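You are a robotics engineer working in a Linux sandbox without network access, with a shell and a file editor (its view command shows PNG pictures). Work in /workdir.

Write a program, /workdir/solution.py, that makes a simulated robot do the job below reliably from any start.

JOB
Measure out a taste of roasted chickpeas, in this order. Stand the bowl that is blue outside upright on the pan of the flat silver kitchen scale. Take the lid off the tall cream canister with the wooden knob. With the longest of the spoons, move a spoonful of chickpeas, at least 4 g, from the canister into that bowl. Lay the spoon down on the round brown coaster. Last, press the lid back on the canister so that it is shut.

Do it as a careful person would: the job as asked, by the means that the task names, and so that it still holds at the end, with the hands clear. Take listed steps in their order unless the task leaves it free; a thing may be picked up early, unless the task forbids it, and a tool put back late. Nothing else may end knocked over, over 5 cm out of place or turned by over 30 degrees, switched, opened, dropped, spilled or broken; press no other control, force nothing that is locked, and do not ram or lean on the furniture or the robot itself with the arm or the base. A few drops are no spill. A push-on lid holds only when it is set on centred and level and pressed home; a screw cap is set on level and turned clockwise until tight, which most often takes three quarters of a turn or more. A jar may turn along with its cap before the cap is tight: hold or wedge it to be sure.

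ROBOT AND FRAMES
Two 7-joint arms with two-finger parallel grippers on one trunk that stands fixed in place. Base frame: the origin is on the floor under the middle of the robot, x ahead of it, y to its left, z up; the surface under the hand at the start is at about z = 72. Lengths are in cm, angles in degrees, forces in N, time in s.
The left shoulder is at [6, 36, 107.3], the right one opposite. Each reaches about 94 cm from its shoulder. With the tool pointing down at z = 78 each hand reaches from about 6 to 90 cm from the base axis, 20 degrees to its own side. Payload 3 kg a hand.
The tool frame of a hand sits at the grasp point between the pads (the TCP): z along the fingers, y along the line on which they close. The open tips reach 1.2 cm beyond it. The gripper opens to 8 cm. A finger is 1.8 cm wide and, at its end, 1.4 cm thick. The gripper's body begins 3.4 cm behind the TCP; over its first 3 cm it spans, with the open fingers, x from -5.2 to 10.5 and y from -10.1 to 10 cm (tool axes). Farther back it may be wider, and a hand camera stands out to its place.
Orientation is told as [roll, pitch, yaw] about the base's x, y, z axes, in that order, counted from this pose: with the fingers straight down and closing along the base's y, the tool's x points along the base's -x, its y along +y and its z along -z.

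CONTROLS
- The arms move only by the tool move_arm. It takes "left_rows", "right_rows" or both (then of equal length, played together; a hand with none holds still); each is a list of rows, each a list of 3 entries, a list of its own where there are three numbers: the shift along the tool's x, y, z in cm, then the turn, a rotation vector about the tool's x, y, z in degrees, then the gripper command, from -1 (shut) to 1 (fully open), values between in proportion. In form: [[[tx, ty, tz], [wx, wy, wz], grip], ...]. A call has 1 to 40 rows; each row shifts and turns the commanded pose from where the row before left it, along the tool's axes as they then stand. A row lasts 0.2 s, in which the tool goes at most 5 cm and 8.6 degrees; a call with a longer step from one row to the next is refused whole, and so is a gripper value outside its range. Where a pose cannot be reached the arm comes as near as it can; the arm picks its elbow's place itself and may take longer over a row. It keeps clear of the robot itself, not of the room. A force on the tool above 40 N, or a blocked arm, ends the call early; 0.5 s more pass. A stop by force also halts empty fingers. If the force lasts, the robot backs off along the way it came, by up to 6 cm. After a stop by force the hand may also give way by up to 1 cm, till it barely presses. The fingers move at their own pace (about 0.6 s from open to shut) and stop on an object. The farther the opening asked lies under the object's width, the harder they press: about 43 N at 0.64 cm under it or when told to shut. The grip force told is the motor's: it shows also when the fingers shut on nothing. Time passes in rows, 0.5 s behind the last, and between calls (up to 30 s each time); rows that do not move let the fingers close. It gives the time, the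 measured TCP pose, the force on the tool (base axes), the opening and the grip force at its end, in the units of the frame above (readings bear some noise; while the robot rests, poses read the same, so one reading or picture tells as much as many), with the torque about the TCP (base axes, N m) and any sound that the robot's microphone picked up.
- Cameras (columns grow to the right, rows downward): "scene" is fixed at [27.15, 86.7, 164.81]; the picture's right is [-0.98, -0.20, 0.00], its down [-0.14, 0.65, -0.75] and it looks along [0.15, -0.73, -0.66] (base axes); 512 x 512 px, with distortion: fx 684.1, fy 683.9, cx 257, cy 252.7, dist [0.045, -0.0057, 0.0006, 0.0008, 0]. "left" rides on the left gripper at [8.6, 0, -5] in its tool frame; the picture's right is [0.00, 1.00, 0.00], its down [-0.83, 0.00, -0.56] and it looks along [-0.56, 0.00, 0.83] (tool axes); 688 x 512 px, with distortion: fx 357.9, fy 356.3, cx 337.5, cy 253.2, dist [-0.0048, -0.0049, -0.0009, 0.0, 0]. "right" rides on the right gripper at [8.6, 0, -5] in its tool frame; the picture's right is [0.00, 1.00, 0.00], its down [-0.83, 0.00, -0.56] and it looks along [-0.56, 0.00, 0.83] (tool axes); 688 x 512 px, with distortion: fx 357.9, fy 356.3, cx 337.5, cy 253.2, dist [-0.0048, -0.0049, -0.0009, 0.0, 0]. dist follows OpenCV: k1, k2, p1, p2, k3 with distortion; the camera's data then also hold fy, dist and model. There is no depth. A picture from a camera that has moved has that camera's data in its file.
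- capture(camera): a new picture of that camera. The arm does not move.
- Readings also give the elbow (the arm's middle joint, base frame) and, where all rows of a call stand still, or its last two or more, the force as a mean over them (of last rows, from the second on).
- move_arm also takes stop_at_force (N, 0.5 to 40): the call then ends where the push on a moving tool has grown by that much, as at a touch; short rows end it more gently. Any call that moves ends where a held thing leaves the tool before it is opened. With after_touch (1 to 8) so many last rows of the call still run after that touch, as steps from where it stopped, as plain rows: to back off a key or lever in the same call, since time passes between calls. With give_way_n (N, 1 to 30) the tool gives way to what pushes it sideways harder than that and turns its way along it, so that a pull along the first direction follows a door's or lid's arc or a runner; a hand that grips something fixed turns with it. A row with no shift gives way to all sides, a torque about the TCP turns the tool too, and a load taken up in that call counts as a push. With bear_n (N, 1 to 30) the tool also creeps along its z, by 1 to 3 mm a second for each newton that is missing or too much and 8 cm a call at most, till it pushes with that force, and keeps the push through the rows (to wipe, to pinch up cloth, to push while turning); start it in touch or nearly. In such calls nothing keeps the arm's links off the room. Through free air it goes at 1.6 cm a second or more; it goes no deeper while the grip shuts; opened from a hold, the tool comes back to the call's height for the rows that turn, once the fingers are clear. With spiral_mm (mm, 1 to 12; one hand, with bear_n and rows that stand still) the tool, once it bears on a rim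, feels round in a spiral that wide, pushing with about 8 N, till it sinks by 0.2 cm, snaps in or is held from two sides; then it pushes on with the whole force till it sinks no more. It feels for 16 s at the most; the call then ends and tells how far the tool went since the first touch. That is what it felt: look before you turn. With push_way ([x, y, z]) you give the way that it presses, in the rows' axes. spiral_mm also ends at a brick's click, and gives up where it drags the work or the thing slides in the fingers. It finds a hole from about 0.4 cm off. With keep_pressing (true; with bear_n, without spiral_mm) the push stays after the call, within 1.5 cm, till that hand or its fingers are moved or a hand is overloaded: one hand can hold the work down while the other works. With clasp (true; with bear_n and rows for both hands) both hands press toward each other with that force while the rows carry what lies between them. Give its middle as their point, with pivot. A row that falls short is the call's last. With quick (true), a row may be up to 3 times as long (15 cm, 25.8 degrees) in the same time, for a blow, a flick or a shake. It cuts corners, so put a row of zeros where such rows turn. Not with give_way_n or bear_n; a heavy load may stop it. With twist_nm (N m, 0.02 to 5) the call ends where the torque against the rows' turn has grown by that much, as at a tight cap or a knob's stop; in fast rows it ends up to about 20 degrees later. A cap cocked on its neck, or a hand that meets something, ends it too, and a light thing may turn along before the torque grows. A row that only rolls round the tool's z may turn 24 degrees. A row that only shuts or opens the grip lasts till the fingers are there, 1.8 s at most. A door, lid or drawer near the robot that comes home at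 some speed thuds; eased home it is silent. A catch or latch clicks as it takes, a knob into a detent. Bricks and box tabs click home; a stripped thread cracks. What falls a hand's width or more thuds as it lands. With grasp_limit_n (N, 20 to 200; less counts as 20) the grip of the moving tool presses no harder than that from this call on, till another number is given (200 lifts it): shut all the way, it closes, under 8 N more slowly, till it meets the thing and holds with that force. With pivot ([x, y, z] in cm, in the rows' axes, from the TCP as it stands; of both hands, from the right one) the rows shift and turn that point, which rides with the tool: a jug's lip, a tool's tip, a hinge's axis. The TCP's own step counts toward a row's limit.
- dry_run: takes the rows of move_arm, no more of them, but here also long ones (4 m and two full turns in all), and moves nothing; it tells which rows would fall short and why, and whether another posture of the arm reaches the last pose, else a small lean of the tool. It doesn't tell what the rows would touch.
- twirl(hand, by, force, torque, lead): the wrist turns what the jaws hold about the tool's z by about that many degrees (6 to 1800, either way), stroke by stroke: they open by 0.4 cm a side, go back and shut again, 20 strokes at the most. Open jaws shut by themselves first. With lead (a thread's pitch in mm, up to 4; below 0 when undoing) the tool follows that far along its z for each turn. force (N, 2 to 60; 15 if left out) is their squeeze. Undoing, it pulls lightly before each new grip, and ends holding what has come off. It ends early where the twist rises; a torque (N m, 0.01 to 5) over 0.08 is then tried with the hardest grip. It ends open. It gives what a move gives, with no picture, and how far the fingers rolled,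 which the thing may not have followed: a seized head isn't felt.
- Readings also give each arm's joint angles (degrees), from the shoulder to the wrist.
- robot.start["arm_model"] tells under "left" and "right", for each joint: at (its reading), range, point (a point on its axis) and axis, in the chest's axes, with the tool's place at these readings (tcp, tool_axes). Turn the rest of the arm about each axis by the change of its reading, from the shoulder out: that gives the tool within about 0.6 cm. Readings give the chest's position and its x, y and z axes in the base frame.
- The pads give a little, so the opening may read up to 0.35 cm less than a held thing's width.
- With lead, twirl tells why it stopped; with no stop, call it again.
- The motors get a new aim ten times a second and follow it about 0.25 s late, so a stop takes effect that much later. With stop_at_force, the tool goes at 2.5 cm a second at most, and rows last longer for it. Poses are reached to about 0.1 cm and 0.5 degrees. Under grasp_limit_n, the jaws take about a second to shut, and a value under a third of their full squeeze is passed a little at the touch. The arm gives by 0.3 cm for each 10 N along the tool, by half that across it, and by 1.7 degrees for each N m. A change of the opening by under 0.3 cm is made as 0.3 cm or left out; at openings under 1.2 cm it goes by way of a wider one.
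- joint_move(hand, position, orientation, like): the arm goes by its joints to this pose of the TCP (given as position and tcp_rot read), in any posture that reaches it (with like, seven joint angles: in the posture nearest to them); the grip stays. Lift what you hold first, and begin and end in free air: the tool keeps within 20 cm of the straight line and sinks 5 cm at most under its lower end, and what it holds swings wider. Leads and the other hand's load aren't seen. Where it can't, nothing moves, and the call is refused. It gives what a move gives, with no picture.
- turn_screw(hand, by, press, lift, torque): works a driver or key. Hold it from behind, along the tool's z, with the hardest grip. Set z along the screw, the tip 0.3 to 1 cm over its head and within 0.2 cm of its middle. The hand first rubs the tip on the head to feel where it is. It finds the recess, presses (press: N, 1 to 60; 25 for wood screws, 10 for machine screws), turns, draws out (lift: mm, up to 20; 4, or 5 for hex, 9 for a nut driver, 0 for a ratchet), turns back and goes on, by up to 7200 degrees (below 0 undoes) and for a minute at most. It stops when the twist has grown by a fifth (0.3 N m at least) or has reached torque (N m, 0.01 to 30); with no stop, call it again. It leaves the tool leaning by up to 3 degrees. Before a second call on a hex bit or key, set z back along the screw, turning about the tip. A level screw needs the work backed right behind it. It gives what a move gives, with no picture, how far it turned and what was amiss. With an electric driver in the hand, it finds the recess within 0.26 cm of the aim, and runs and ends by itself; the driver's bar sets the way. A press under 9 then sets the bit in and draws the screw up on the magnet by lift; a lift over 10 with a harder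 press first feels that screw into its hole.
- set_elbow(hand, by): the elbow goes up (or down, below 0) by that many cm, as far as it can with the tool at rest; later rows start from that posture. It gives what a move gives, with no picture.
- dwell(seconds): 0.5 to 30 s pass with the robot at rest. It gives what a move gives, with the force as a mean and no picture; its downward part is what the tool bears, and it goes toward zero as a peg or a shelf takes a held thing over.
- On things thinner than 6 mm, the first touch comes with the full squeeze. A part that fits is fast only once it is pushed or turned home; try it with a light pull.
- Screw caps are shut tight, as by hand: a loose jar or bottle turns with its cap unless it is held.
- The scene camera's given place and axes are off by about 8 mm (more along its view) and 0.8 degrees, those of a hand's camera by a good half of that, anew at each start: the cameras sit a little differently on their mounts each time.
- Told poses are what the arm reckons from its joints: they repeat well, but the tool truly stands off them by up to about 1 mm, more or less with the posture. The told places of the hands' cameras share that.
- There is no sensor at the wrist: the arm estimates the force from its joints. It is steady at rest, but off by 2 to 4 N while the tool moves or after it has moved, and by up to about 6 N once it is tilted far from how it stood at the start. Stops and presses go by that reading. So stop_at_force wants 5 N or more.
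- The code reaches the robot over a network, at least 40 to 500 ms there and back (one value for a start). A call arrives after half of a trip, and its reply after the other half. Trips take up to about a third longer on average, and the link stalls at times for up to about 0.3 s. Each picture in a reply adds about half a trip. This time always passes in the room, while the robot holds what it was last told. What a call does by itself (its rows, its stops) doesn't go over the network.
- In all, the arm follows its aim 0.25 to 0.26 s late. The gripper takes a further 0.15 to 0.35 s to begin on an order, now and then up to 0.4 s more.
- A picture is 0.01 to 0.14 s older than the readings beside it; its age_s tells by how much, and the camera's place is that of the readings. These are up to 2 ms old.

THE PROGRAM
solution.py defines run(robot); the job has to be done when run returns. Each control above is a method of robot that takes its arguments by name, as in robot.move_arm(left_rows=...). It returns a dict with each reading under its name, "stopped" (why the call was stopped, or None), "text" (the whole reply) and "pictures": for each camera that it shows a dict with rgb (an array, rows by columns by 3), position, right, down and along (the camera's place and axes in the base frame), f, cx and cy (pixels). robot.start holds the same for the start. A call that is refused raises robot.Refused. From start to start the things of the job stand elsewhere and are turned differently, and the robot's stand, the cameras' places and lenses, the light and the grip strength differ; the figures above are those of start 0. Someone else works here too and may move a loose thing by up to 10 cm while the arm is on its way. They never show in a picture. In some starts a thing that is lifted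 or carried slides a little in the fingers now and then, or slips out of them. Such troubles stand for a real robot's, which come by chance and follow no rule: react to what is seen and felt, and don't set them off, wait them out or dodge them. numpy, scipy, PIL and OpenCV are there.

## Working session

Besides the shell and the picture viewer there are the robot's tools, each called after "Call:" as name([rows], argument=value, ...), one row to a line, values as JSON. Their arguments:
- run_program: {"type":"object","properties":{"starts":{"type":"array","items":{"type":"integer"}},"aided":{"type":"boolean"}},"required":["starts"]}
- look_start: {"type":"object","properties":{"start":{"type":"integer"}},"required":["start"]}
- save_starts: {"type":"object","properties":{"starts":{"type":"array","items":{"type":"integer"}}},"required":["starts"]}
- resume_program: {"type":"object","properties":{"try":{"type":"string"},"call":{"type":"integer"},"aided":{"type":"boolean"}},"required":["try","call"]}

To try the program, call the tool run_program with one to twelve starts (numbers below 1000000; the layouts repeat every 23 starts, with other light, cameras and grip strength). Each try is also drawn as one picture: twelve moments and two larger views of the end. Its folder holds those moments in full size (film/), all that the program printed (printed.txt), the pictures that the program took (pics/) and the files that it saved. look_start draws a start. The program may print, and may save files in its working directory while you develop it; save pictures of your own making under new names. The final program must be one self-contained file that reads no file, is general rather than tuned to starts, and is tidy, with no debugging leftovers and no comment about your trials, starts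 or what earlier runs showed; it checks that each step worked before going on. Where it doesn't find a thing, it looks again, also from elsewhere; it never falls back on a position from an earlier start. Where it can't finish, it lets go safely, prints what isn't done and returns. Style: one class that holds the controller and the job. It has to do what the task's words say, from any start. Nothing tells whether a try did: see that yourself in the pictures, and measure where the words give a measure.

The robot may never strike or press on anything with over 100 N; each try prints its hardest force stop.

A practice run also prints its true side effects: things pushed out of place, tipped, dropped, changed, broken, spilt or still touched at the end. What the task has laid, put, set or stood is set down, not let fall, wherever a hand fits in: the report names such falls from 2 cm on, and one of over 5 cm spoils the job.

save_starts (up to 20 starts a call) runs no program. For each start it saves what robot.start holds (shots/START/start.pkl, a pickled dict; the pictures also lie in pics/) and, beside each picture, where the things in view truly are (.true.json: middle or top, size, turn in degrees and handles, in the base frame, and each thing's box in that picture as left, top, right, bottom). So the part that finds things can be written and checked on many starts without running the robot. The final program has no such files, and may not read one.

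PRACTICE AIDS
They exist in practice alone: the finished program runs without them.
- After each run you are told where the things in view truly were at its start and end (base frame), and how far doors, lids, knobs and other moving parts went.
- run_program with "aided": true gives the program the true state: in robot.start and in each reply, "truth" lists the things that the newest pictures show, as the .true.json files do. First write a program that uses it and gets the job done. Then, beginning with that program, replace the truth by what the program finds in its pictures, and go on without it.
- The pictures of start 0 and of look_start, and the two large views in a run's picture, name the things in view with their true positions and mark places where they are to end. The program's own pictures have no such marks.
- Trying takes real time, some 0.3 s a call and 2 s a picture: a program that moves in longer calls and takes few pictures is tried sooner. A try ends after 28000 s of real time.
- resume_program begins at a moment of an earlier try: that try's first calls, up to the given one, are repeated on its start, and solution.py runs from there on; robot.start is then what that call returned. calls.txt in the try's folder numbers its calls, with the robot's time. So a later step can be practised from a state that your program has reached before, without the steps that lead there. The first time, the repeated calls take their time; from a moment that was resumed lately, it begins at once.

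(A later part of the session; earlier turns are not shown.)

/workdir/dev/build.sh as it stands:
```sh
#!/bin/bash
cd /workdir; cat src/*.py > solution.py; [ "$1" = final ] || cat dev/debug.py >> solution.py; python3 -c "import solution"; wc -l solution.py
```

```bash
cd /workdir; cat src/a_head.py src/b_motion.py
```

```text
"""Spoon a taste of chickpeas from a lidded canister into a bowl on a kitchen scale.

Things are found with the hand cameras by matching their outlines. Grasps, places
and headings are chosen for reach and clearance. Poses are 4 x 4 matrices in the
base frame; lengths are in cm and angles in degrees.
"""
import collections
import contextlib
import itertools
import re

import cv2
import numpy as np
from scipy import ndimage, optimize
from scipy.spatial.transform import Rotation


def shift(x=0.0, y=0.0, z=0.0):
    pose = np.eye(4)
    pose[:3, 3] = x, y, z
    return pose


def turn(x=0.0, y=0.0, z=0.0):
    """Rotation by a rotation vector."""
    pose = np.eye(4)
    pose[:3, :3] = cv2.Rodrigues(np.radians([x, y, z], dtype=float))[0]
    return pose


def nudge(delta):
    return shift(*delta[:3]) @ turn(*delta[3:])


def inv(pose):
    return np.linalg.inv(pose)


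def place(pose, points):
    """Points of a frame as seen from outside it; with many poses, one set for each."""
    moved = np.asarray(points) @ np.swapaxes(pose[..., :3, :3], -1, -2)
    return moved + (pose[:3, 3] if pose.ndim == 2 else pose[..., None, :3, 3])


def rotvec(pose):
    return Rotation.from_matrix(pose[:3, :3]).as_rotvec(degrees=True)


def heading(pose):
    return np.degrees(np.arctan2(pose[1, 0] - pose[0, 1], pose[0, 0] + pose[1, 1]))


def attitude(tool):
    """A tool pose as its lean about x and y, and its yaw."""
    yaw = heading(tool @ DOWN)
    return np.append(rotvec(turn(z=-yaw) @ tool @ DOWN)[:2], yaw)


def tilt(pose):
    return np.degrees(np.arccos(np.clip(pose[2, 2], -1, 1)))


def wrap(angle):
    return (angle + 180.0) % 360.0 - 180.0


def apart(a, b):
    """Level distance between two poses."""
    return float(np.linalg.norm(a[:2, 3] - b[:2, 3]))


def alike(a, b, distance, angle=180.0):
    step = inv(a) @ b
    return np.linalg.norm(step[:3, 3]) < distance and np.linalg.norm(rotvec(step)) <= angle


def levelled(pose, foot):
    """A pose stood upright at a height."""
    return shift(*pose[:2, 3], foot) @ turn(z=heading(pose))


def swing(x, y):
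    """A turn about the pinched point, in the tool's frame."""
    return PINCH @ turn(x, y) @ inv(PINCH)


def dot(a, b):
    return (a * b).sum(-1, keepdims=True)


def unit(vector):
    return vector / np.sqrt(dot(vector, vector) + 1e-9)


def merit(room):
    """The worth of a margin: it rises steeply at first and levels off at a few cm."""
    return 1 - np.exp(-np.maximum(room, -10) / 1.5)


def lathe(*profile, count=96):
    """Points of a round body from its (radius, height) profile."""
    a = np.linspace(0, 2 * np.pi, count, endpoint=False)
    return np.vstack([np.c_[r * np.cos(a), r * np.sin(a), np.full(count, z)] for r, z in profile])


def block(xs, ys, zs, step=99.0):
    """Grid of points that fills a box, corners included."""
    axes = [np.linspace(lo, hi, int(np.ceil((hi - lo) / step)) + 1) for lo, hi in (xs, ys, zs)]
    return np.array(list(itertools.product(*axes)))


def scale_plate():
    corner = lathe((2.0, 1.6), (2.0, 1.8), count=32)
    return np.vstack([corner + (x, y, 0) for x in (-9.0, 9.0) for y in (-6.5, 6.5)])


def spoon_bowl():
    shell = lathe((1.0, 1.4), (0.93, 0.95), (0.75, 0.5), (0.45, 0.15), count=48)
    x = shell[:, 0]
    return np.c_[6.43 + 3.02 * x, 1.93 * shell[:, 1] * (1 - 0.12 * x), shell[:, 2]]


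def spoon_handle(first, last):
    return np.array([(x, side * half, z + up) for x, half, z in HANDLE[first:last + 1]
                     for side in (-1, 1) for up in (-0.08, 0.08)])


def handle_grip(from_end, lean, facing=180):
    """A tool pose in the spoon's frame, with the finger tips just above the table."""
    height = 0.1 + 1.2 * np.cos(np.radians(lean)) + 0.9 * abs(np.sin(np.radians(lean)))
    return shift(from_end - 9.45, 0, height) @ turn(y=-lean) @ turn(z=facing) @ DOWN


def tip_path(rim, *stations):
    """Spoon poses over a vessel, from its tip's (way past the middle, depth under the rim, pitch)."""
    return np.array([shift(x, 0, rim - depth) @ turn(y=pitch) @ inv(SPOON_TIP) for x, depth, pitch in stations])


def scoop_path(depth):
    """Down into the canister, across it and up along its far wall, with the handle clear of the near rim."""
    depth = min(depth, 7.8)
    dig = [(1, depth - 0.7), (2.6, depth), (4.1, depth - 0.1), *((4.3, share * depth) for share in (0.75, 0.45, 0.1))]
    dig = [(x, down, np.degrees(np.arctan(down / (x + 5.1))) + 12) for x, down in dig]
    level = 2.5, -4, -8
    return tip_path(CANISTER_HEIGHT, level, (0.5, -2, 55), (0.2, depth - 2.6, 58), *dig, (4.1, -2, 0), level)


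# The robot.
Posture = collections.namedtuple("Posture", "wrist roll bend twist")
HANDS = ("left", "right")
SIDE, OTHER = {"left": 1, "right": -1}, {"left": "right", "right": "left"}
SHOULDER = {hand: np.array([6.0, 36.0 * SIDE[hand], 107.3]) for hand in HANDS}
UPPER_ARM, FOREARM, WRIST_BACK, WRIST_ASIDE, SHOULDER_ROOM = 32.65, 39.3, 20.7, 8.8, 20.0
WRIST_MIDDLE, WRIST_SWING = {"left": -45.0, "right": 45.0}, 164.0
DOWN, CAMERA, OPEN = turn(y=180), shift(8.6, 0, -5), 8.0
FINGER = np.vstack([block((-1.2, 1.2), (-0.3, 1.8), (-1, 1.6)), block((-1.5, 1.5), (0.3, 3.3), (-4.5, -2))])
HAND = np.vstack([block((-0.9, 0.9), (-2.7, 2.7), (1.2, 1.2)), block((-1.2, 1.2), (-4.3, 4.3), (-2, -2)),
                  block((-2.8, 2.8), (-10.2, 10.2), (-10.4, -3.4), 3.5), block((-5.2, -5.2), (-3, 3), (-7, -3.4)),
                  block((7, 10.5), (-1.7, 1.7), (-7, -3.4)), lathe((5, -14), (5, -20), (5, -26), count=8)])
# Stances of the left hand, mirrored for the right one: x, y, z, yaw and pitch.
SURVEY = ((48, 16, 112, 0, 18), (65, 16, 108, 0, 13), (58, 24, 110, -90, 8))
PARKED = (32, 52, 115, 0, 0)
# Where the hands meet, and the tool's pose as seen from a camera that looks steeply down.
MEETING, LOOK_DOWN = shift(58, 0, 104), turn(y=-20) @ turn(z=180) @ DOWN @ inv(CAMERA)

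# The table and the things. A thing's frame lies in the middle of its foot.
TABLE, AREA, CELL = 72.0, (15.0, 110.0, -60.0, 60.0), 1.25
CANISTER_HEIGHT, LID_SEAT, BOWL_HEIGHT = 13.5, 12.1, 6.8
PAN, DISPLAY, BUTTON = shift(1.8, 0, 1.8), shift(-8.6, 0, 1.8), shift(-8.6, -5.5, 1.8)
SPOON_TIP, SPOON_HOLLOW, SPOON_REST = shift(9.45, 0, 1.4), (6.4, 0, 1.4), shift(-2.7, 0, 0.35) @ turn(y=-2)
# The spoon's handle from its end on: place along the spoon, half width, height.
HANDLE = np.array([(-9.45, 0.15, 0.25), (-9.3, 0.38, 0.23), (-8.9, 0.55, 0.17), (-7.2, 0.57, 0.15),
                   (-5.6, 0.52, 0.42), (-1.6, 0.37, 1.07), (0.4, 0.28, 1.45), (2.1, 0.26, 1.68),
                   (3.5, 0.36, 1.48)])
# Weights on log red, green and blue: what is stronger inside an outline than outside.
BRIGHT, WHITE, DARK = (1 / 3, 1 / 3, 1 / 3), (1, 0, 0), (-1, 0, 0)
ORANGE, BLUE, MIRROR = (1, 0, -1), (-1, 0, 1), (0.33, 0.34, 0.33)
# Convex parts of each thing: points, contrast, the height at which a coarse search
# looks for it (or None), and whether the thing's other parts can hide it.
SHAPES = {
    "bowl": [(lathe((7.38, 6.8)), WHITE, 6.8, False),
             (lathe((7.62, 6.7), (7.38, 5.6), (6.85, 4.2), (6.0, 2.8), (4.75, 1.5), (3.3, 0.5), (3.2, 0)),
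              BLUE, 6.7, False)],
    "scale": [(scale_plate(), BRIGHT, 1.8, False), (place(BUTTON, lathe((0.92, 0.2))), DARK, 2.0, False)],
    "coaster": [(lathe((4.97, 0.1), (4.97, 0.6)), ORANGE, 0.5, False)],
    "canister": [(lathe((5.3, 0), (5.3, 13.5)), BRIGHT, None, False), (lathe((5.1, 13.5)), ORANGE, 13.5, False)],
    "lid": [(lathe((5.57, 0), (5.57, 1.3), (5.4, 1.7), (4.8, 2.0), (3.0, 2.4)), BRIGHT, 1.3, False),
            (lathe((0.8, 3.45), (1.03, 3.7), (1.03, 4.0), (0.8, 4.27), (0.4, 4.4)), ORANGE, 3.85, False)],
    "spoon": [(spoon_bowl(), MIRROR, 1.4, True), (spoon_handle(0, 4), MIRROR, 0.25, True),
              (spoon_handle(3, 6), MIRROR, 0.9, True), (spoon_handle(5, 8), MIRROR, None, True)],
}
BODY = {name: np.vstack([part[0] for part in parts]) for name, parts in SHAPES.items()}
# Each thing as an obstacle: a box's half length and half width, a rounding around it, its height.
SOLID = {"bowl": (0, 0, 7.6, 6.8), "scale": (9, 6.5, 2, 2.0), "coaster": (0, 0, 5, 0.6),
         "canister": (0, 0, 5.3, 13.5), "lid": (0, 0, 5.6, 4.4), "spoon": (7.8, 0, 1.7, 1.8)}
# How far a pose's six coordinates may be off: on a level base, on top of that when askew, as the fingers
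# shut, and in the fingers.
FREEDOM = {name: np.array([2, 2, 0, 0, 0, 10 * (name in ("scale", "spoon"))]) for name in SHAPES}
UPWARD, ASKEW = np.array([(0, 0, 0.4, 0, 0, 0), (0, 0, 0.5, 8, 8, 0)])
ROLLED, PITCHED, PROPPED = np.array([(0, 0, 0.4, 8, 0, 0), (0, 0, 0, 0, 8, 0), (0, 0, 0.5, 3, 8, 0)])
SHOVED = {"bowl": (2, 2, 0.4, 0, 0, 0), "lid": (2, 2, 0.4, 0, 0, 0), "spoon": (0.1, 2, 0.2, 0, 0, 10)}
SLIDE = {"bowl": (0.3, 0.2, 0.5, 6, 6, 0), "lid": (0.4, 0.3, 0.3, 3, 4, 0), "spoon": (0.1, 0.15, 0.05, 0, 1.5, 1.5)}
# Turns about the tool's x and y, through the pinched point, by which a held thing may have swung.
PINCH = shift(-0.6, 0, 0.7)
SWINGS = {"bowl": [(0, 0), (-5, 0), (5, 0)], "lid": [(0, 0)], "spoon": [(0, angle) for angle in range(8, -57, -4)]}

# Handling. Grips are tool poses in a thing's frame.
HEADINGS = np.array([turn(z=yaw) for yaw in range(0, 360, 15)])
RIM_GRIPS = np.array([shift(7.05, 0, 5.8) @ turn(y=12) @ turn(z=side) @ DOWN for side in (90, -90)])
KNOB_GRIP = shift(z=3.95) @ DOWN
# The spoon scoops in a grip near its middle, where its load does not twist it in the fingers.
SCOOP_GRIPS = np.array([handle_grip(*grip) for grip in ((8, 29), (7.3, 25), (8, 35), (6.8, 23))])
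CARRY_GRIPS = np.array([handle_grip(*grip) for grip in itertools.product((5, 7.5, 10), (15, 0), (180, 0))])
END_GRIPS = np.array([handle_grip(2.5, lean, facing) for lean in (15, 0) for facing in (180, 0)])
# Where shut fingers may press on the spoon to drag it, level pulls in three stages, and what they may pass over.
TOUCHES = np.vstack([shift(x, 0, 1.4) @ HEADINGS @ DOWN for x in (6.4, -7.5, -1)])
PULLS = np.array([[yaw @ shift(way) @ inv(yaw) for way in (2, 4, 6)] for yaw in HEADINGS])
LOW_THINGS = "spoon", "coaster"
GAP = {"bowl": 3.5, "lid": 4.6, "spoon": 2.6}
GRIP_WIDTH = {"bowl": (0.55, 1.6), "lid": (0.7, 2.4), "spoon": (0.08, 1.4)}
LIFTS = (0, 1, 2, 3, 4.5, 6, 8, 10, 13, 16, 20, 25, 30)
HOVER, GUARD_N, LEAST_ROOM, DIG = 13.0, 7.0, 0.4, 2.3
POUR = tip_path(BOWL_HEIGHT, (2, -4, -8), (2.5, -1.2, 6), (3, 1.5, 20), (2.6, 3, 33), (1.8, 3.9, 46), (1, 4.3, 58),
                (0, 4, 69), (-0.7, 3.4, 80))
# How a spoon may lie that has fallen: hollow down, or leaning in a vessel.
UPTURN = shift(2.1) @ turn(y=-2.8) @ turn(x=180) @ shift(-2.1, 0, -1.76)
IN_CANISTER = shift(-5.2, 0, CANISTER_HEIGHT) @ turn(y=35) @ shift(0.9, 0, -1.14)
IN_BOWL = shift(-7.4, 0, BOWL_HEIGHT) @ turn(y=29) @ shift(4.5, 0, -0.5)
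LEANING = (("canister", IN_CANISTER), ("canister", IN_CANISTER @ UPTURN),
           ("bowl", IN_BOWL), ("bowl", IN_BOWL @ shift(-1.7) @ UPTURN))
# The scale shows whole grams, so a gain of 5 proves at least 4 g.
WANTED_GRAMS, MOST_SPOONFULS = 5, 4
# The display's digits at 8 cells to the cm, and as pictures of twice that size.
FONT = """
..++++... ...+++... ..++++... ..++++... .....++.. .+++++++. ...+++... ++++++++. ..++++... ..++++...
.+#####.. .++##+... .+#####+. .+#####+. ....+##+. .#######. .+#####.. +#######. .+#####.. .+####+..
.##+.+#+. .+###+... +##+.+#+. +##+++##. ...+###+. .##+..... .##+++#+. .+++++#+. +##..+#+. +##++##+.
+##..+#+. .+++#+... .++..+##. .++..+##. ...####+. .##...... .##...... .....+#.. +#+..+#+. +#+..+#+.
+#+...##. ...+#+... .....+#+. .....+#+. ..+#++#+. .##++++.. +#+.++... ....+#+.. .##..+#+. +#+...##.
+#+...##. ...+#+... ....+##.. ...+##+.. .+#+.+#+. .######+. +######.. ....##... ..####+.. +##..+##.
+#+...##. ...+#+... ...+##+.. ...+###+. .#+..+#+. .++..+##. +##+.+#+. ...+#+... .+#++##+. .+##+###.
+#+...##. ...+#+... ..+##.... .....+##. +#+++##+. ......##+ +#+...##. ...##.... +#+...##. ..++++##.
.#+..+#+. ...+#+... .+#+..... .++...##+ +#######+ ......##+ +#+...##. ..+#+.... +#+...##. ......#+.
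.##+.+#+. ...+#+... +##+..... +##+.+##. .....##+. .##+.+##. .##+.+#+. ..+#+.... +#+..+##. .++..+#+.
.+####+.. .++####+. +#######. .+#####+. .....+#.. .+#####+. .+#####.. ..##+.... .###+##+. .+####+..
...+++... .+++++++. .+++++++. ..++++... ......+.. ..++++... ...+++... ..++..... ..++++... ..++++...
"""
DIGITS = [cv2.resize(np.float32([[".+#".index(c) for c in row] for row in FONT.split()[digit::10]]), None, fx=2, fy=2)
          for digit in range(10)]


class TasteJob:
    """The controller of both arms and the job that it does."""

    def __init__(self, robot):
        self.robot = robot
        self.reading = robot.start
        self.opening = dict.fromkeys(HANDS, OPEN)
        self.set_out = {hand: self.tool(hand) for hand in HANDS}
        self.mount_error = dict.fromkeys(HANDS, np.eye(4))
        self.things = {}
        self.clutter = None
        self.table_box = None
        self.hand = "left"
        self.held = self.lost = self.last_sound = None
        self.in_hand = self.hold_bias = np.eye(4)
        self.good_grip = self.laden = self.spoon_rolled = self.spoon_fell = False
        self.fill, self.droop = 5.0, 0.0
        self.spoonfuls = 0
        self.empty_grams, self.grams = np.nan, 0.0

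    # ------------------------------------------------------------------ moving

    def tool(self, hand=None):
        hand = hand or self.hand
        pose = shift(*self.reading[hand + "_position"])
        pose[:3, :3] = Rotation.from_euler("xyz", self.reading[hand + "_tcp_rot"], degrees=True).as_matrix()
        return pose @ DOWN

    @staticmethod
    def stance(hand, x, y, z, yaw, pitch):
        return shift(x, SIDE[hand] * y, z) @ turn(z=SIDE[hand] * yaw) @ turn(y=pitch) @ DOWN

    def rows(self, paths):
        """The arguments of a call that leads hands through poses, one a row."""
        rows = {}
        for hand, path in paths.items():
            steps = [inv(a) @ b for a, b in zip([self.tool(hand), *path], path)]
            rows[hand + "_rows"] = [[step[:3, 3].tolist(), rotvec(step).tolist(), self.opening[hand] / 4 - 1]
                                    for step in steps]
        return rows

    def send(self, paths, **options):
        """Make one call, and note any sound and whether the held thing is still there."""
        self.reading = self.robot.move_arm(**self.rows(paths), **options)
        for sound in re.findall("snap|pop", str(self.reading.get("heard"))):
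            self.last_sound = sound
        if self.held:
            self.things[self.held] = self.tool() @ self.in_hand
            if self.reading[self.hand + "_gripper_width"] < GRIP_WIDTH[self.held][0]:
                self.lost, self.held, self.laden = self.held, None, False
                raise RuntimeError(f"the {self.lost} slipped out of the fingers")

    def play(self, paths, **options):
        """Follow paths of any length; False if a hand stopped short.

        The bowl is carried in short calls, since it can sink onto the table without leaving the fingers.
        """
        length, most = max(map(len, paths.values())), 2 if self.held == "bowl" and not options else 40
        for first in range(0, length, most):
            piece = {hand: (path + path[-1:] * length)[first:min(first + most, length)] for hand, path in paths.items()}
            self.send(piece, **options)
            if self.reading["stopped"] or not all(alike(self.tool(h), piece[h][-1], 0.8, 3.0) for h in piece):
                return False
        return True

    @staticmethod
    def winding(hand, pose, twist):
        """The tool's yaw, counted in the full turns that go with about this twist of the arm."""
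        x, y, _ = pose[:3, 3] - SHOULDER[hand]
        about = np.degrees(np.arctan2(y, x)) + twist
        return about + wrap(heading(pose @ DOWN) - about)

    def route(self, hand, goals, step=3.0, spin=7.5, pivot=(0, 0, 0), far=False):
        """Poses through the goals, on which the point `pivot` of the tool's frame goes straight.

        The tool takes the shortest turn, but on a `far` way the one that the wrist's stop allows.
        """
        poses = [self.tool(hand)]
        roll, bend, twist = self.reading[hand + "_joint angles"][4:]
        yaw = self.winding(hand, poses[0], SIDE[hand] * (twist + roll * np.cos(np.radians(bend))))
        for goal in goals:
            a, b = (np.append(place(pose, pivot), attitude(pose)) for pose in (poses[-1], goal))
            wound = self.winding(hand, goal, self.posture(hand, goal).twist + WRIST_MIDDLE[hand] / 2)
            a[5], yaw = yaw, wound if far else yaw + wrap(b[5] - yaw)
            b[5] = yaw
            count = int(max(np.linalg.norm((b - a)[:3]) / step, np.linalg.norm((b - a)[3:]) / spin)) + 1
            for mix in np.linspace(a, b, count + 1)[1:]:
                poses.append(shift(*mix[:3]) @ turn(z=mix[5]) @ turn(*mix[3:5]) @ DOWN @ inv(shift(*pivot)))
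        return poses[1:]

    def move(self, goals, step=3.0, spin=7.5, pivot=(0, 0, 0), **options):
        return self.play({self.hand: self.route(self.hand, goals, step, spin, pivot)}, **options)

    def go(self, goals, *pace, **options):
        """Like `move`, but the hand has to arrive."""
        arrived = self.move(goals, *pace, **options)
        if not arrived and not self.reading["stopped"] and alike(self.tool(), goals[-1], 3.0, 5.0):
            arrived = self.move(goals[-1:], *pace, **options)
        if not arrived:
            raise RuntimeError(f"the {self.hand} hand stopped short: {self.reading['stopped'] or 'out of reach'}")

    def rise(self, height, step=3.0):
        self.go([shift(z=height) @ self.tool()], step)

    def stay(self, rows=1, **options):
        self.send({self.hand: [self.tool()] * rows}, **options)

    def set_jaws(self, opening):
        self.opening[self.hand] = opening
        self.stay(3)

    def pace(self):
        """Step, turn and pivot of a row, to suit what is held."""
        if self.laden:
            return 1.0, 3.0, place(self.in_hand, SPOON_HOLLOW)
        if self.held:
            return 1.3 if self.held == "bowl" else 2.2, 5.5, self.in_hand[:3, 3]
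        return 3.2, 7.5, (0, 0, 0)

    def way(self, goal):
        """Poses that lead to a goal over or round what is in the way; a load is kept as low as may be."""
        if alike(self.tool(), goal, 4.0, 30.0):
            return [goal]
        far = not alike(self.tool(), goal, 10.0, 30.0)
        line = np.array([self.tool(), *self.route(self.hand, [goal], *self.pace(), far)])
        across = unit(np.cross(goal[:3, 3] - line[0, :3, 3], (0, 0, 1)))
        inward = unit((SHOULDER[self.hand] - line[:, :3, 3].mean(0)) * (1, 1, 0))
        bows = [np.zeros(3), *(size * side for size in (5, 10, 16) for side in (across, -across, inward))]
        wanted, toll = {None: 3.0, "spoon": 2.5}.get(self.held, 1.3), 3.0 if self.held else 0.5
        detours = [(toll * lift + np.linalg.norm(bow), lift, bow) for lift in LIFTS for bow in bows]
        best, least = None, np.inf
        for cost, lift, bow in sorted(detours, key=lambda detour: detour[0]):
            if cost >= least:
                break
            path = line.copy()
            path[:, :3, 3] += np.sin(np.linspace(0, np.pi, len(line)))[:, None] * bow
            path[:, 2, 3] = np.maximum(path[:, 2, 3], line[:, 2, 3].min() + lift)
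            want = np.maximum(wanted - self.hand_room(self.hand, path, load=self.load()), 0)
            want += np.maximum(1.0 - self.arm_room(self.hand, path), 0)
            cost += 100 * (want.max() + want.mean())
            if cost < least:
                best, least = path, cost
        return [pose for pose in (*best, goal) if not alike(pose, line[0], 0.05, 0.1)]

    def in_reach(self, path):
        """Whether the working hand gets to a path and along it, as the robot itself reckons."""
        way = self.way(path[0])[:-1]
        poses = [*way[::len(way) // 20 + 2], *path]
        return "fall short" not in self.robot.dry_run(**self.rows({self.hand: poses}))["text"]

    def travel(self, goal):
        step, spin, pivot = self.pace()
        self.set_out[self.hand] = self.tool()
        self.go(self.way(goal), 1.25 * step, 1.1 * spin, pivot)

    def joints_home(self):
        """Go by the joints to the pose and posture in which the arm began, or to that posture first; False if not."""
        home, here = ([reading[self.hand + key] for key in ("_position", "_tcp_rot", "_joint angles")]
                      for reading in (self.robot.start, self.reading))
        for stops in ([home], [here, home]):
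            with contextlib.suppress(self.robot.Refused):
                for position, orientation, _ in stops:
                    self.reading = self.robot.joint_move(
                        hand=self.hand, position=position, orientation=orientation, like=home[2])
                return True
        return False

    def unwind(self):
        """Free an arm that has run into its joints' stops: from above here, above where it set out, or on its way."""
        raised = [shift(z=max(TABLE + 30 - pose[2, 3], 1)) @ pose for pose in (self.tool(), self.set_out[self.hand])]
        for goal in (*raised, shift(*self.robot.start[self.hand + "_position"]) @ DOWN):
            self.move(self.way(goal), *self.pace())
            if self.tool()[2, 3] > TABLE + 20 and self.joints_home():
                break
        self.stay()

    def use(self, hand):
        """Make a hand the working one, with the other one out of its way."""
        self.hand = OTHER[hand]
        self.park()
        self.hand = hand

    def park(self):
        goal = self.stance(self.hand, *PARKED)
        if not alike(self.tool(), goal, 2.0):
            self.travel(goal)
```

```bash
cd /workdir; dev/build.sh final; cp solution.py /tmp/final_052.py; awk 'length>120' solution.py | wc -l; python3 -m pyflakes solution.py 2>&1 | head; python3 - <<'E'
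import ast,re,collections
s=open('/workdir/solution.py').read()
t=ast.parse(s)
names=[]
for n in t.body:
    if isinstance(n,ast.FunctionDef): names.append(n.name)
    elif isinstance(n,ast.Assign):
        for x in n.targets:
            names+= [m.id for m in ast.walk(x) if isinstance(m,ast.Name)]
    elif isinstance(n,ast.ClassDef):
        names+=[m.name for m in n.body if isinstance(m,ast.FunctionDef)]
    elif isinstance(n,(ast.Import,ast.ImportFrom)):
        names+=[a.asname or a.name for a in n.names]
for n in names:
    if len(re.findall(r'\b'+n+r'\b',s))<2: print('unused',n)
attrs=set(re.findall(r'self\.(\w+)',s))
for a in attrs:
    if len(re.findall(r'\b'+a+r'\b',s))<3 and a not in names: print('attr?',a)
print([c.name for c in t.body if isinstance(c,ast.ClassDef)])
E
grep -n "open(\|pickle\|truth\|print(" solution.py; grep -n -i "trial\|start [0-9]\|debug\|TODO" solution.py
```

```text
1455 solution.py
0
python3.13: No module named pyflakes
unused __init__
['TasteJob']
1434:                print(trouble)
1447:            print("Not done: " + ", ".join(words for _, words in steps[:-1] or steps) + ".")
1449:            print("Done, but the weight of the chickpeas could not be read.")
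1451:            print(f"Done, with {self.grams:.0f} g of chickpeas in the bowl.")
```

```bash
cd /workdir; cat src/c_plan.py src/d_vision.py
```

```text
    # ------------------------------------------------------------------ planning

    @staticmethod
    def posture(hand, poses):
        """With the elbow up: the wrist's place, the forearm's roll, the wrist's bend and its twist for tool poses."""
        across, along = poses[..., :3, 0], poses[..., :3, 2]
        wrist = flange = poses[..., :3, 3] - WRIST_BACK * along
        for _ in range(3):
            line = wrist - SHOULDER[hand]
            reach, line = np.sqrt(dot(line, line)), unit(line)
            cosine = (reach ** 2 + FOREARM ** 2 - UPPER_ARM ** 2) / (2 * reach * FOREARM)
            slope, under = np.arccos(np.clip(cosine, -1, 1)) + np.radians(12), unit(line * line[..., 2:] - (0, 0, 1))
            forearm = np.cos(slope) * line + np.sin(slope) * under
            outward = unit(forearm - dot(forearm, along) * along)
            wrist = flange - WRIST_ASIDE * outward
        inward = np.cos(slope) * under - np.sin(slope) * line
        angles = (np.arctan2(dot(np.cross(forearm, inward), along), dot(inward, along)),
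                  np.arccos(np.clip(dot(forearm, along), -1, 1)),
                  np.arctan2(dot(np.cross(outward, across), along), -dot(outward, across)))
        roll, bend, twist = np.degrees(angles)[..., 0]
        return Posture(wrist, roll, bend, WRIST_MIDDLE[hand] + wrap(twist - WRIST_MIDDLE[hand]))

    def arm_room(self, hand, poses):
        """Margin to the shoulders, the arm's full stretch, a straight wrist and the wrist's stop, all scaled as cm."""
        wrist, _, bend, twist = self.posture(hand, poses)
        joints = wrist, poses[..., :3, 3] - WRIST_BACK * poses[..., :3, 2]
        margins = [np.linalg.norm((joint - shoulder)[..., :2], axis=-1) - SHOULDER_ROOM
                   for joint in joints for shoulder in SHOULDER.values()]
        stretch = UPPER_ARM + FOREARM - 0.5 - np.linalg.norm(wrist - SHOULDER[hand], axis=-1)
        to_stop = WRIST_SWING - np.abs(twist - WRIST_MIDDLE[hand])
        return np.minimum.reduce([*margins, stretch, bend / 6, to_stop / 10])

    def clearance(self, points, ignore=()):
        """Distance from points to the nearest thing or clutter."""
        cells = (points - (AREA[0], AREA[2], TABLE + CELL / 2)) / CELL
        nearest = ndimage.map_coordinates(self.clutter, np.moveaxis(cells, -1, 0), order=1, mode="nearest")
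        for name, pose in self.things.items():
            if name != self.held and name not in ignore:
                length, width, rounding, height = SOLID[name]
                local = place(inv(pose), points)
                side = np.hypot(*np.moveaxis(np.maximum(np.abs(local[..., :2]) - (length, width), 0), -1, 0)) - rounding
                top = local[..., 2] - height
                gap = np.hypot(np.maximum(side, 0), np.maximum(top, 0)) + np.minimum(np.maximum(side, top), 0)
                nearest = np.minimum(nearest, gap)
        return nearest

    def ground(self, name, pose):
        """Height of the surface under a thing at this place."""
        if name == "lid" and (self.lid_is_on() or apart(pose, self.things["canister"]) < 3):
            return TABLE + LID_SEAT
        x, y, _ = np.abs(place(inv(self.things["scale"]), pose[:3, 3]))
        return TABLE + PAN[2, 3] * (name != "scale" and x < 11 and y < 8.5)

    def load(self):
        """Points of the held thing in the tool's frame."""
        return place(self.in_hand, BODY[self.held][::5]) if self.held else np.zeros((0, 3))

    def hand_room(self, hand, poses, ignore=(), load=np.zeros((0, 3))):
        wrist = self.posture(hand, poses).wrist
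        wrist = np.minimum(self.clearance(wrist[..., None, :], ignore)[..., 0], wrist[..., 2] - TABLE) - 6.5
        return np.minimum(self.clearance(place(poses, np.vstack([HAND, load])), ignore).min(-1), wrist)

    def room(self, hand, poses, ignore=(), load=np.zeros((0, 3))):
        return np.minimum(self.hand_room(hand, poses, ignore, load), self.arm_room(hand, poses))

    def effort(self, hand, poses):
        """A small cost for the wrist's turn from its present pose to each of these."""
        return np.abs(self.posture(hand, poses).twist - self.posture(hand, self.tool(hand)).twist) / 1500

    def roomiest(self, paths, ignore=(), cost=0.0):
        """Index of the best among paths of the working hand, an array of shape (paths, poses, 4, 4)."""
        hand, arm = self.hand_room(self.hand, paths, ignore).min(1), self.arm_room(self.hand, paths).min(1)
        strain = np.abs(self.posture(self.hand, paths).roll).max(1) / 250
        worth = merit(hand) + merit(arm) - strain ** 2 - self.effort(self.hand, paths[:, 0]) - cost
        room = np.minimum(hand, arm)
        ranking = [index for index in np.argsort(-worth - 10 * (room > 0)) if room[index] > -0.5]
        if not ranking:
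            raise RuntimeError(f"the {self.hand} hand has no room")
        return next((index for index in ranking[:8] if room[index] > 0 and self.in_reach(paths[index])), ranking[0])

    def plan_transfer(self, name, grips, target, base):
        """Hand and grip with which a round thing is best brought to a target pose on the thing `base`."""
        plans = []
        for hand, grip in itertools.product(HANDS, grips):
            picks = self.things[name] @ HEADINGS @ grip
            room = self.room(hand, picks, (name,))
            there = self.room(hand, target @ HEADINGS @ grip, (name, base))
            twist = self.posture(hand, picks).twist[:, None] - self.posture(hand, target @ HEADINGS @ grip).twist
            worth = (merit(np.minimum(room[:, None], there)) - np.abs(twist) / 1000).max(1) - self.effort(hand, picks)
            best = worth.argmax()
            plans.append((worth[best] + 0.05 * (hand == self.hand), hand, HEADINGS[best] @ grip))
        return max(plans, key=lambda plan: plan[0])[1:]

    def spoon_room(self, hand, grips, name, path):
        """For each grip, the margin with which the hand leads the spoon along a path at a thing."""
        poses = self.things[name] @ HEADINGS[:, None, None] @ path[:, None] @ grips
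        return self.room(hand, poses, (name, *LOW_THINGS)).min(1).max(0)

    def plan_spoon(self, grips, scooping):
        """Hand and grip for what the spoon has still to do, and whether it can be taken so where it lies."""
        plans = []
        for hand in HANDS:
            pick = self.room(hand, self.things["spoon"] @ grips, LOW_THINGS)
            work = rest = self.spoon_room(hand, grips, "coaster", SPOON_REST[None])
            if scooping:
                work = np.minimum(self.spoon_room(hand, grips, "canister", scoop_path(self.fill + DIG)[2:]),
                                  self.spoon_room(hand, grips, "bowl", POUR))
            for index, grip in enumerate(grips):
                worth = sum(weight * max(merit(room[index]) + (room[index] > LEAST_ROOM), floor)
                            for weight, room, floor in ((1.0, work, -np.inf), (0.6, pick, 0), (0.3, rest, 0)))
                plans.append((worth - 0.4 * index / len(grips), hand, grip, pick[index] > LEAST_ROOM))
        return max(plans, key=lambda plan: plan[0])[1:]

    def any_spoon_grip(self, grips):
        """Hand and grip with which the spoon is most easily taken up just to move it, and whether they have room."""
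        rooms = np.array([self.room(hand, self.things["spoon"] @ grips, LOW_THINGS) for hand in HANDS])
        hand, grip = np.unravel_index(np.argmax(merit(rooms) - 0.01 * np.arange(len(grips))), rooms.shape)
        return HANDS[hand], grips[grip], rooms[hand, grip] > 0

    def plan_drag(self):
        """Hand, its pose on the spoon and a pull that brings the spoon to where it is easier to grip."""
        spoons, touches = PULLS @ self.things["spoon"], self.things["spoon"] @ TOUCHES
        gap = self.clearance(place(spoons, BODY["spoon"][::3]), LOW_THINGS).min((1, 2))
        grip = np.max([self.room(hand, spoons[:, -1:] @ CARRY_GRIPS, LOW_THINGS).max(1) for hand in HANDS], 0)
        room = np.array([np.minimum(self.room(hand, touches, LOW_THINGS),
                                    self.room(hand, PULLS[:, -1:] @ touches, LOW_THINGS)) for hand in HANDS])
        worth = merit(room) + np.minimum(grip, 10 * gap)[:, None] / 5 + 10 * (room > 0)
        hand, pull, touch = np.unravel_index(worth.argmax(), worth.shape)
        if room[hand, pull, touch] < -0.5:
            raise RuntimeError("the spoon lies out of the hands' reach")
        return HANDS[hand], touches[touch], PULLS[pull, -1]

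    def spoon_space(self):
        """Points low over the table that the hand needs to take the spoon up and to lay it down."""
        hand, grip, _ = self.plan_spoon(SCOOP_GRIPS, True)
        rests = self.things["coaster"] @ HEADINGS @ SPOON_REST @ grip
        poses = [self.things["spoon"] @ grip, rests[self.room(hand, rests, LOW_THINGS).argmax()]]
        points = np.vstack(place(np.array(poses), HAND))
        return points[points[:, 2] < TABLE + 7]

    def pan_place(self):
        """The bowl's place on the pan: a little aside if it would crowd the spoon."""
        pan = self.things["scale"] @ PAN
        x, y, _ = place(inv(pan) @ self.things["spoon"], (-4.5, 0, 0))
        return pan @ shift(y=-1.5 * np.sign(y) if np.hypot(x, y) < 21 else 0.0)

    def free_place(self, next_hand, next_grip, reserved=None):
        """A pose on the bare table for the held thing, from which a hand can take it up again."""
        low, high = self.table_box
        spots = block((low[0], high[0]), (low[1], high[1]), (TABLE, TABLE), 2.5)
        spots = spots[self.clearance(spots + (0, 0, 0.5)) > SOLID[self.held][2] + 1]
        poses = (np.array([shift(*spot) for spot in spots])[:, None] @ HEADINGS[::2]).reshape(-1, 4, 4)
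        points = place(poses, BODY[self.held][::5])
        room = np.minimum(points[..., :2] - low, high - points[..., :2]).min((1, 2)) + 3
        room = np.minimum(room, 0.6 * self.clearance(points).min(1))
        if reserved is not None:
            gap = np.linalg.norm(poses[:, None, :2, 3] - reserved[:, :2], axis=2).min(1) - SOLID[self.held][2]
            room = np.minimum(room, np.maximum(gap, 0.6 + 0.05 * gap))
        cost = np.linalg.norm(poses[:, :2, 3] - self.things[self.held][:2, 3], axis=1) / 300
        keep = np.argsort(cost - merit(room))[:900]
        poses, tools = poses[keep], self.holding(poses[keep])
        room = np.minimum.reduce([room[keep], self.room(self.hand, tools), self.room(next_hand, poses @ next_grip)])
        if not len(room) or room.max() < 0:
            raise RuntimeError(f"there is no free place for the {self.held}")
        return poses[np.argmax(merit(room) - cost[keep] - self.effort(self.hand, tools))]
    # ------------------------------------------------------------------ seeing

    def snap(self, hand):
        """A new picture with its camera data and a mask of the fingers."""
        picture = self.robot.capture(camera=hand)["pictures"][hand]
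        told = np.eye(4)
        told[:3] = np.column_stack([picture[key] for key in ("right", "down", "along", "position")])
        told[:3, :3] = Rotation.from_matrix(told[:3, :3]).as_matrix()
        rgb = np.asarray(picture["rgb"], np.float32)
        view = {"hand": hand, "told": told, "camera": told @ self.mount_error[hand], "picture": picture,
                "log": np.log(cv2.GaussianBlur(rgb, (0, 0), 0.7) + 20), "hidden": np.zeros(rgb.shape[:2], np.uint8)}
        half = self.reading[hand + "_gripper_width"] / 2
        for side in (-1, 1):
            self.hide(view, view["hidden"], place(self.tool(hand), (FINGER + (0, half, 0)) * (1, side, 1)))
        return view

    @staticmethod
    def project(view, points, camera=None):
        """Pixels at which points show in a picture."""
        local = place(inv(view["camera"] if camera is None else camera), points)
        lens = view["picture"]
        depth = np.maximum(local[..., 2], 0.5)
        x, y = local[..., 0] / depth, local[..., 1] / depth
        k1, k2, p1, p2, k3 = lens["dist"]
        r2 = np.minimum(x * x + y * y, 2.0)
        gain = 1 + r2 * (k1 + r2 * (k2 + r2 * k3))
        return np.stack([lens["cx"] + lens["f"] * (x * gain + 2 * p1 * x * y + p2 * (r2 + 2 * x * x)),
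                         lens["cy"] + lens["fy"] * (y * gain + 2 * p2 * x * y + p1 * (r2 + 2 * y * y))], -1)

    def hide(self, view, mask, points):
        hull = cv2.convexHull(np.round(self.project(view, points)).astype(np.int32))
        cv2.fillConvexPoly(mask, hull, 1)
        cv2.polylines(mask, [hull], True, 1, 7)

    def screened(self, view, name, top):
        """Mask of the fingers and of the things that may hide a thing whose top is at this height."""
        mask = view["hidden"].copy()
        for other, pose in self.things.items():
            if name not in (other, self.held) and (other == self.held or pose[2, 3] + SOLID[other][3] > top + 1):
                for part in SHAPES[other]:
                    self.hide(view, mask, place(pose, part[0]))
        return mask

    @staticmethod
    def sample(image, pixels, outside=0.0):
        pixels = pixels.astype(np.float32)
        return cv2.remap(image, pixels[..., 0], pixels[..., 1], cv2.INTER_LINEAR,
                         borderMode=cv2.BORDER_CONSTANT, borderValue=(outside,) * 4)

    @staticmethod
    def trace(flat, points, spacing):
        """Evenly spaced points on the hull of a flattened body, with outward normals."""
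        corners = cv2.convexHull(flat.astype(np.float32), returnPoints=False)[:, 0]
        corners = np.append(corners, corners[0])
        sides = np.diff(flat[corners], axis=0)
        lengths = np.linalg.norm(sides, axis=1) + 1e-9
        ends = np.cumsum(lengths)
        count = int(np.clip(ends[-1] / spacing, 24, 160))
        at = (np.arange(count) + 0.5) * ends[-1] / count
        side = np.searchsorted(ends, at)
        back = ((ends[side] - at) / lengths[side])[:, None]
        traced = points[corners[side]] * back + points[corners[side + 1]] * (1 - back)
        return traced, sides[side, ::-1] * (1, -1) / lengths[side, None], flat[corners].astype(np.float32)

    def outline(self, flatten, name, spacing):
        """For each part of a thing, the points and normals of its visible outline."""
        parts = SHAPES[name]
        traced = [self.trace(flatten(part[0]), part[0], spacing) for part in parts]
        result = []
        for index, (points, normals, _) in enumerate(traced):
            keep = np.ones(len(points), bool)
            if parts[index][3]:
                probes = flatten(points) + 0.3 * spacing * normals
                for other in traced[:index] + traced[index + 1:]:
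                    keep &= [cv2.pointPolygonTest(other[2], tuple(map(float, p)), False) < 0 for p in probes]
            result.append((points[keep], normals[keep]))
        return result

    def edges(self, view, name, pose, reach, hidden):
        """Search up to `reach` cm across a thing's outline for edges in the picture."""
        px_per_cm = view["picture"]["f"] / np.linalg.norm(pose[:3, 3] - view["camera"][:3, 3])
        span = int(np.clip(reach * px_per_cm, 3, 45))
        steps = np.arange(-span - 1, span + 2)
        found = []
        outline = self.outline(lambda points: self.project(view, place(pose, points)), name, 4.0)
        for index, (points, normals) in enumerate(outline):
            contrast = SHAPES[name][index][1]
            pixels = self.project(view, place(pose, points))
            seen = np.zeros(0, bool)
            if len(points):
                seen = self.sample(hidden, pixels[:, None] + normals[:, None] * [[-3], [3]], 1).max(1) == 0
            if not seen.any():
                continue
            points, normals, pixels = points[seen], normals[seen], pixels[seen]
            line = pixels[:, None] + steps[:, None] * normals[:, None]
            aside = normals[:, None, ::-1] * (1, -1)
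            colours = sum(self.sample(view["log"], line + k * aside, np.nan) for k in (-1.5, 0, 1.5)) / 3
            drop, sharp = (np.nan_to_num((c[:, :-2] - c[:, 2:]) @ contrast) for c in (colours, np.exp(colours)))
            if contrast is MIRROR:
                drop, sharp = np.maximum(drop, -0.6 * drop), np.maximum(sharp, -0.6 * sharp)
            inner = steps[2:-2]
            peak = (drop[:, 1:-1] >= drop[:, :-2]) & (drop[:, 1:-1] > drop[:, 2:])
            score = peak * drop[:, 1:-1] * np.exp(-0.7 * (inner / span) ** 2)
            near = np.abs(inner - inner[score.argmax(1), None]) <= 2
            rows, best = np.arange(len(points)), (near * sharp[:, 1:-1]).argmax(1)
            a, b, c = (sharp[rows, best + k] for k in range(3))
            offset = inner[best] + np.clip(0.5 * (c - a) / np.maximum(2 * b - a - c, 1e-6), -1, 1)
            found.append(np.c_[points, normals, pixels + offset[:, None] * normals,
                               score.max(1) > 0.07, np.full(len(points), index)])
        return np.vstack(found) if found else np.zeros((0, 9))

    def misfit(self, view, pose, edges, camera=None):
        pixels = self.project(view, place(pose, edges[:, :3]), camera)
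        return ((pixels - edges[:, 5:7]) * edges[:, 3:5]).sum(1)

    def fit(self, view, name, start, freedom, reach=0.8, pivot=np.eye(4)):
        """Refine a pose on the picture's edges.

        `freedom` tells how far each of the six coordinates of the frame `pivot` on the thing may be
        off. Gives the pose, the share of the visible outline that lies on edges, and those edges.
        """
        basis = np.diag(freedom)[:, np.nonzero(freedom)[0]]
        hidden = self.screened(view, name, start[2, 3] + SOLID[name][3])
        px_per_cm = view["picture"]["f"] / np.linalg.norm(start[:3, 3] - view["camera"][:3, 3])

        def moved(x):
            return start @ pivot @ nudge(basis @ x) @ inv(pivot)

        x = np.zeros(basis.shape[1])
        for span in (reach, reach / 2, 0.2, 0.2):
            edges = self.edges(view, name, moved(x), span, hidden)
            strong = edges[edges[:, 7] > 0]
            if len(strong) < 20:
                return start, 0.0, strong
            width = max(0.6, 0.2 * span * px_per_cm)
            for _ in range(4):
                error = self.misfit(view, moved(x), strong)
                slope = np.column_stack([self.misfit(view, moved(x + step), strong) - error
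                                         for step in 1e-3 * np.eye(len(x))]) / 1e-3
                weighted = slope.T / (1 + (error / width) ** 2)
                x = x - np.linalg.solve(weighted @ slope + 4 * np.eye(len(x)), weighted @ error + 4 * x)
        agree = (edges[:, 7] > 0) & (np.abs(self.misfit(view, moved(x), edges)) < max(1.2, 0.13 * px_per_cm))
        parts = [agree[edges[:, 8] == index] for index in range(len(SHAPES[name]))]
        shares = [part.mean() for part in parts if len(part) >= 20] or [0.0]
        return moved(x), float(min(agree.mean(), np.mean(shares))), edges[agree]

    def triangulate(self, views, name, pose, freedom):
        """Refine a pose on pictures from different places; gives it with its support in all of them."""

        def errors(x):
            return np.concatenate([self.misfit(view, pose @ nudge(freedom * x), edges) for view, edges in seen] + [x])

        for reach in (1.2, 0.8, 0.5):
            finds = [(view, *self.fit(view, name, pose, freedom, reach)) for view in views]
            seen = [(view, edges) for view, _, support, edges in finds if support > 0.5]
            pose = pose @ nudge(freedom * optimize.least_squares(errors, np.zeros(6), loss="soft_l1").x)
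        return pose, sum(self.fit(view, name, pose, 0.01 * freedom, 0.3)[1] for view in views)

    @staticmethod
    def floor_grid(cell, z):
        x, y = np.meshgrid(np.arange(AREA[0], AREA[1], cell), np.arange(AREA[2], AREA[3], cell), indexing="ij")
        return np.dstack([x, y, np.full_like(x, z)])

    def edge_maps(self, view, contrast, z, cell):
        """How well the picture, laid on a level plane, shows an edge in each of 16 directions."""
        pixels = self.project(view, self.floor_grid(cell, z))
        flat = self.sample(cv2.GaussianBlur(view["log"] @ np.float32(contrast), (0, 0), 0.7), pixels)
        seen = cv2.erode(1 - self.sample(view["hidden"], pixels, 1), np.ones((5, 5), np.uint8))
        dx, dy = (-cv2.Sobel(flat, cv2.CV_32F, axis, 1 - axis) / 4 for axis in (0, 1))
        size = np.hypot(dx, dy) + 1e-6
        strength = seen * size ** 2 / (size ** 2 + 0.15 ** 2)
        maps = []
        for angle in np.arange(16) * np.pi / 8:
            along = (np.float32(np.cos(angle)) * dx + np.float32(np.sin(angle)) * dy) / size
            along = np.maximum(along, -0.85 * along if contrast is MIRROR else 0)
            maps.append(cv2.dilate(strength * along ** 4, np.ones((3, 3), np.uint8)))
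        return maps

    def candidates(self, view, name, foot):
        """Likely poses of a thing that stands at height `foot`, from a search of the whole picture."""
        cell, pad = 0.25, 60
        layers = []
        for part, (points, normals) in zip(SHAPES[name], self.outline(lambda p: p[:, :2], name, 0.6)):
            if part[2] is not None:
                maps = [np.pad(m, pad) for m in self.edge_maps(view, part[1], foot + part[2], cell)]
                every = 1 + len(points) // 48
                layers.append((maps, points[::every], np.degrees(np.arctan2(*normals[::every, ::-1].T))))
        rows, cols = np.array(layers[0][0][0].shape) - 2 * pad
        best, best_yaw = np.zeros((2, rows, cols), np.float32)
        for yaw in range(0, 360, 3) if FREEDOM[name][5] else [0]:
            score = np.ones((rows, cols), np.float32)
            for maps, points, angles in layers:
                total = np.zeros_like(score)
                offsets = np.round(place(turn(z=yaw), points)[:, :2] / cell).astype(int) + pad
                for (i, j), way in zip(offsets, np.round((angles + yaw) / 22.5).astype(int) % 16):
                    total += maps[way][i:i + rows, j:j + cols]
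                score *= total / len(points)
            best_yaw[score > best] = yaw
            best = np.maximum(best, score)
        best = cv2.GaussianBlur(best, (0, 0), 0.7) ** (1 / len(layers))
        poses = []
        while len(poses) < 3 and best.max() > 0.25:
            i, j = np.unravel_index(best.argmax(), best.shape)
            pose = shift(AREA[0] + i * cell, AREA[2] + j * cell, foot) @ turn(z=best_yaw[i, j])
            poses.append((float(best[i, j]), pose))
            best[max(i - 12, 0):i + 13, max(j - 12, 0):j + 13] = 0
        return poses

    def identify(self, views):
        """Place each thing where the pictures agree best that it stands."""
        for name in ("bowl", "scale", "coaster", "spoon", "lid"):
            foot = TABLE + LID_SEAT * (name == "lid")
            finds = [find for view in views for find in self.candidates(view, name, foot)]
            merits = [sum(score ** 4 for score, other in finds if alike(pose, other, 3.0, 20.0)) for _, pose in finds]
            if max(merits, default=0) > 0.1:
                leader = finds[np.argmax(merits)][1]
                self.things[name] = max((find for find in finds if alike(leader, find[1], 3.0, 20.0)),
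                                        key=lambda find: find[0])[1]
        if "lid" in self.things:
            self.things["canister"] = self.things["lid"] @ shift(z=-LID_SEAT)

    def calibrate(self, views):
        """Correct both cameras' mounts, and the things' poses, so that all pictures agree."""
        names = [name for name in self.things if name != "canister"]
        spread = np.concatenate([(0.4, 0.4, 0.4, 0.3, 0.3, 0.3)] * 2 + [FREEDOM[name] for name in names])
        start, x = [np.eye(4), np.eye(4)] + [self.things[name] for name in names], np.zeros((spread > 0).sum())

        def poses(x):
            deltas = np.zeros(len(spread))
            deltas[spread > 0] = x * spread[spread > 0]
            return dict(zip([*HANDS, *names], (p @ nudge(d) for p, d in zip(start, deltas.reshape(-1, 6)))))

        def errors(x):
            now = poses(x)
            return np.concatenate([self.misfit(view, now[name], edges, view["told"] @ now[view["hand"]])
                                   for view, name, edges in seen] + [3 * x])

        for reach in (2.0, 0.8):
            seen = []
            for view, name in itertools.product(views, names):
                _, support, edges = self.fit(view, name, self.things[name], FREEDOM[name] + reach * UPWARD, reach)
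                if support > 0.5:
                    seen.append((view, name, edges))
            x = optimize.least_squares(errors, x, loss="soft_l1", f_scale=reach, max_nfev=12).x
            found = poses(x)
            self.mount_error = {hand: found.pop(hand) for hand in HANDS}
            self.things.update(found, canister=found["lid"] @ shift(z=-LID_SEAT))
            for view in views:
                view["camera"] = view["told"] @ self.mount_error[view["hand"]]

    @staticmethod
    def covered(view):
        """Where a picture shows something other than the dark, plain table."""
        colour = cv2.GaussianBlur(view["log"], (0, 0), 1.5)
        colour -= np.median(colour[view["hidden"] == 0], axis=0)
        mask = (colour.mean(2) > 0.7) | (np.abs(colour[..., 0] - colour[..., 1]) > 0.1)
        labels, _ = ndimage.label(1 - cv2.morphologyEx(np.uint8(mask), cv2.MORPH_CLOSE, np.ones((13, 13), np.uint8)))
        return np.uint8(labels != np.bincount(labels[labels > 0]).argmax())

    def map_clutter(self, views):
        """Distance to whatever else stands around: the space through which no picture sees bare table."""
        cells = np.stack([self.floor_grid(CELL, TABLE + (k + 0.5) * CELL) for k in range(20)], 2)
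        filled, empty = np.zeros((2, *cells.shape[:3]), int)
        for view in views:
            known = view["hidden"].copy()
            for name, pose in self.things.items():
                self.hide(view, known, place(pose, BODY[name]))
            pixels = self.project(view, cells).reshape(len(cells), -1, 2)
            masks = 1 - known, self.covered(view)
            seen, covered = (self.sample(mask, pixels).reshape(filled.shape) for mask in masks)
            filled += seen & covered
            empty += seen & (1 - covered)
        labels, _ = ndimage.label((filled > 1) & (empty == 0))
        standing = np.isin(labels, labels[:, :, :2]) & (labels > 0)
        for level in range(1, cells.shape[2]):
            standing[..., level] |= standing[..., level - 1] & (empty[..., level] == 0)
        standing[0, 0, 0] = True
        standing = np.pad(standing, ((0, 0), (0, 0), (0, 8)))
        self.clutter = CELL * (ndimage.distance_transform_edt(~standing) - ndimage.distance_transform_edt(standing))
```

```bash
cd /workdir; head -2 src/d_vision.py | cat -A | cut -c1-60; sed -i '1i\\' src/d_vision.py; dev/build.sh final; cp solution.py /tmp/final_052.py; grep -n -B2 -A1 -- "# -----" solution.py | cut -c1-90
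```

```text
    # ------------------------------------------------------
$
1456 solution.py
270-        self.empty_grams, self.grams = np.nan, 0.0
271-
272:    # ------------------------------------------------------------------ moving
273-
--
437-            self.travel(goal)
438-
439:    # ------------------------------------------------------------------ planning
440-
--
603-        return poses[np.argmax(merit(room) - cost[keep] - self.effort(self.hand, tools
604-
605:    # ------------------------------------------------------------------ seeing
606-
--
1028-        self.table_box = points.min(0), points.max(0)
1029-
1030:    # ------------------------------------------------------------------ handling
1031-
--
1178-        self.set_down(pose)
1179-
1180:    # ------------------------------------------------------------------ the job
1181-
```

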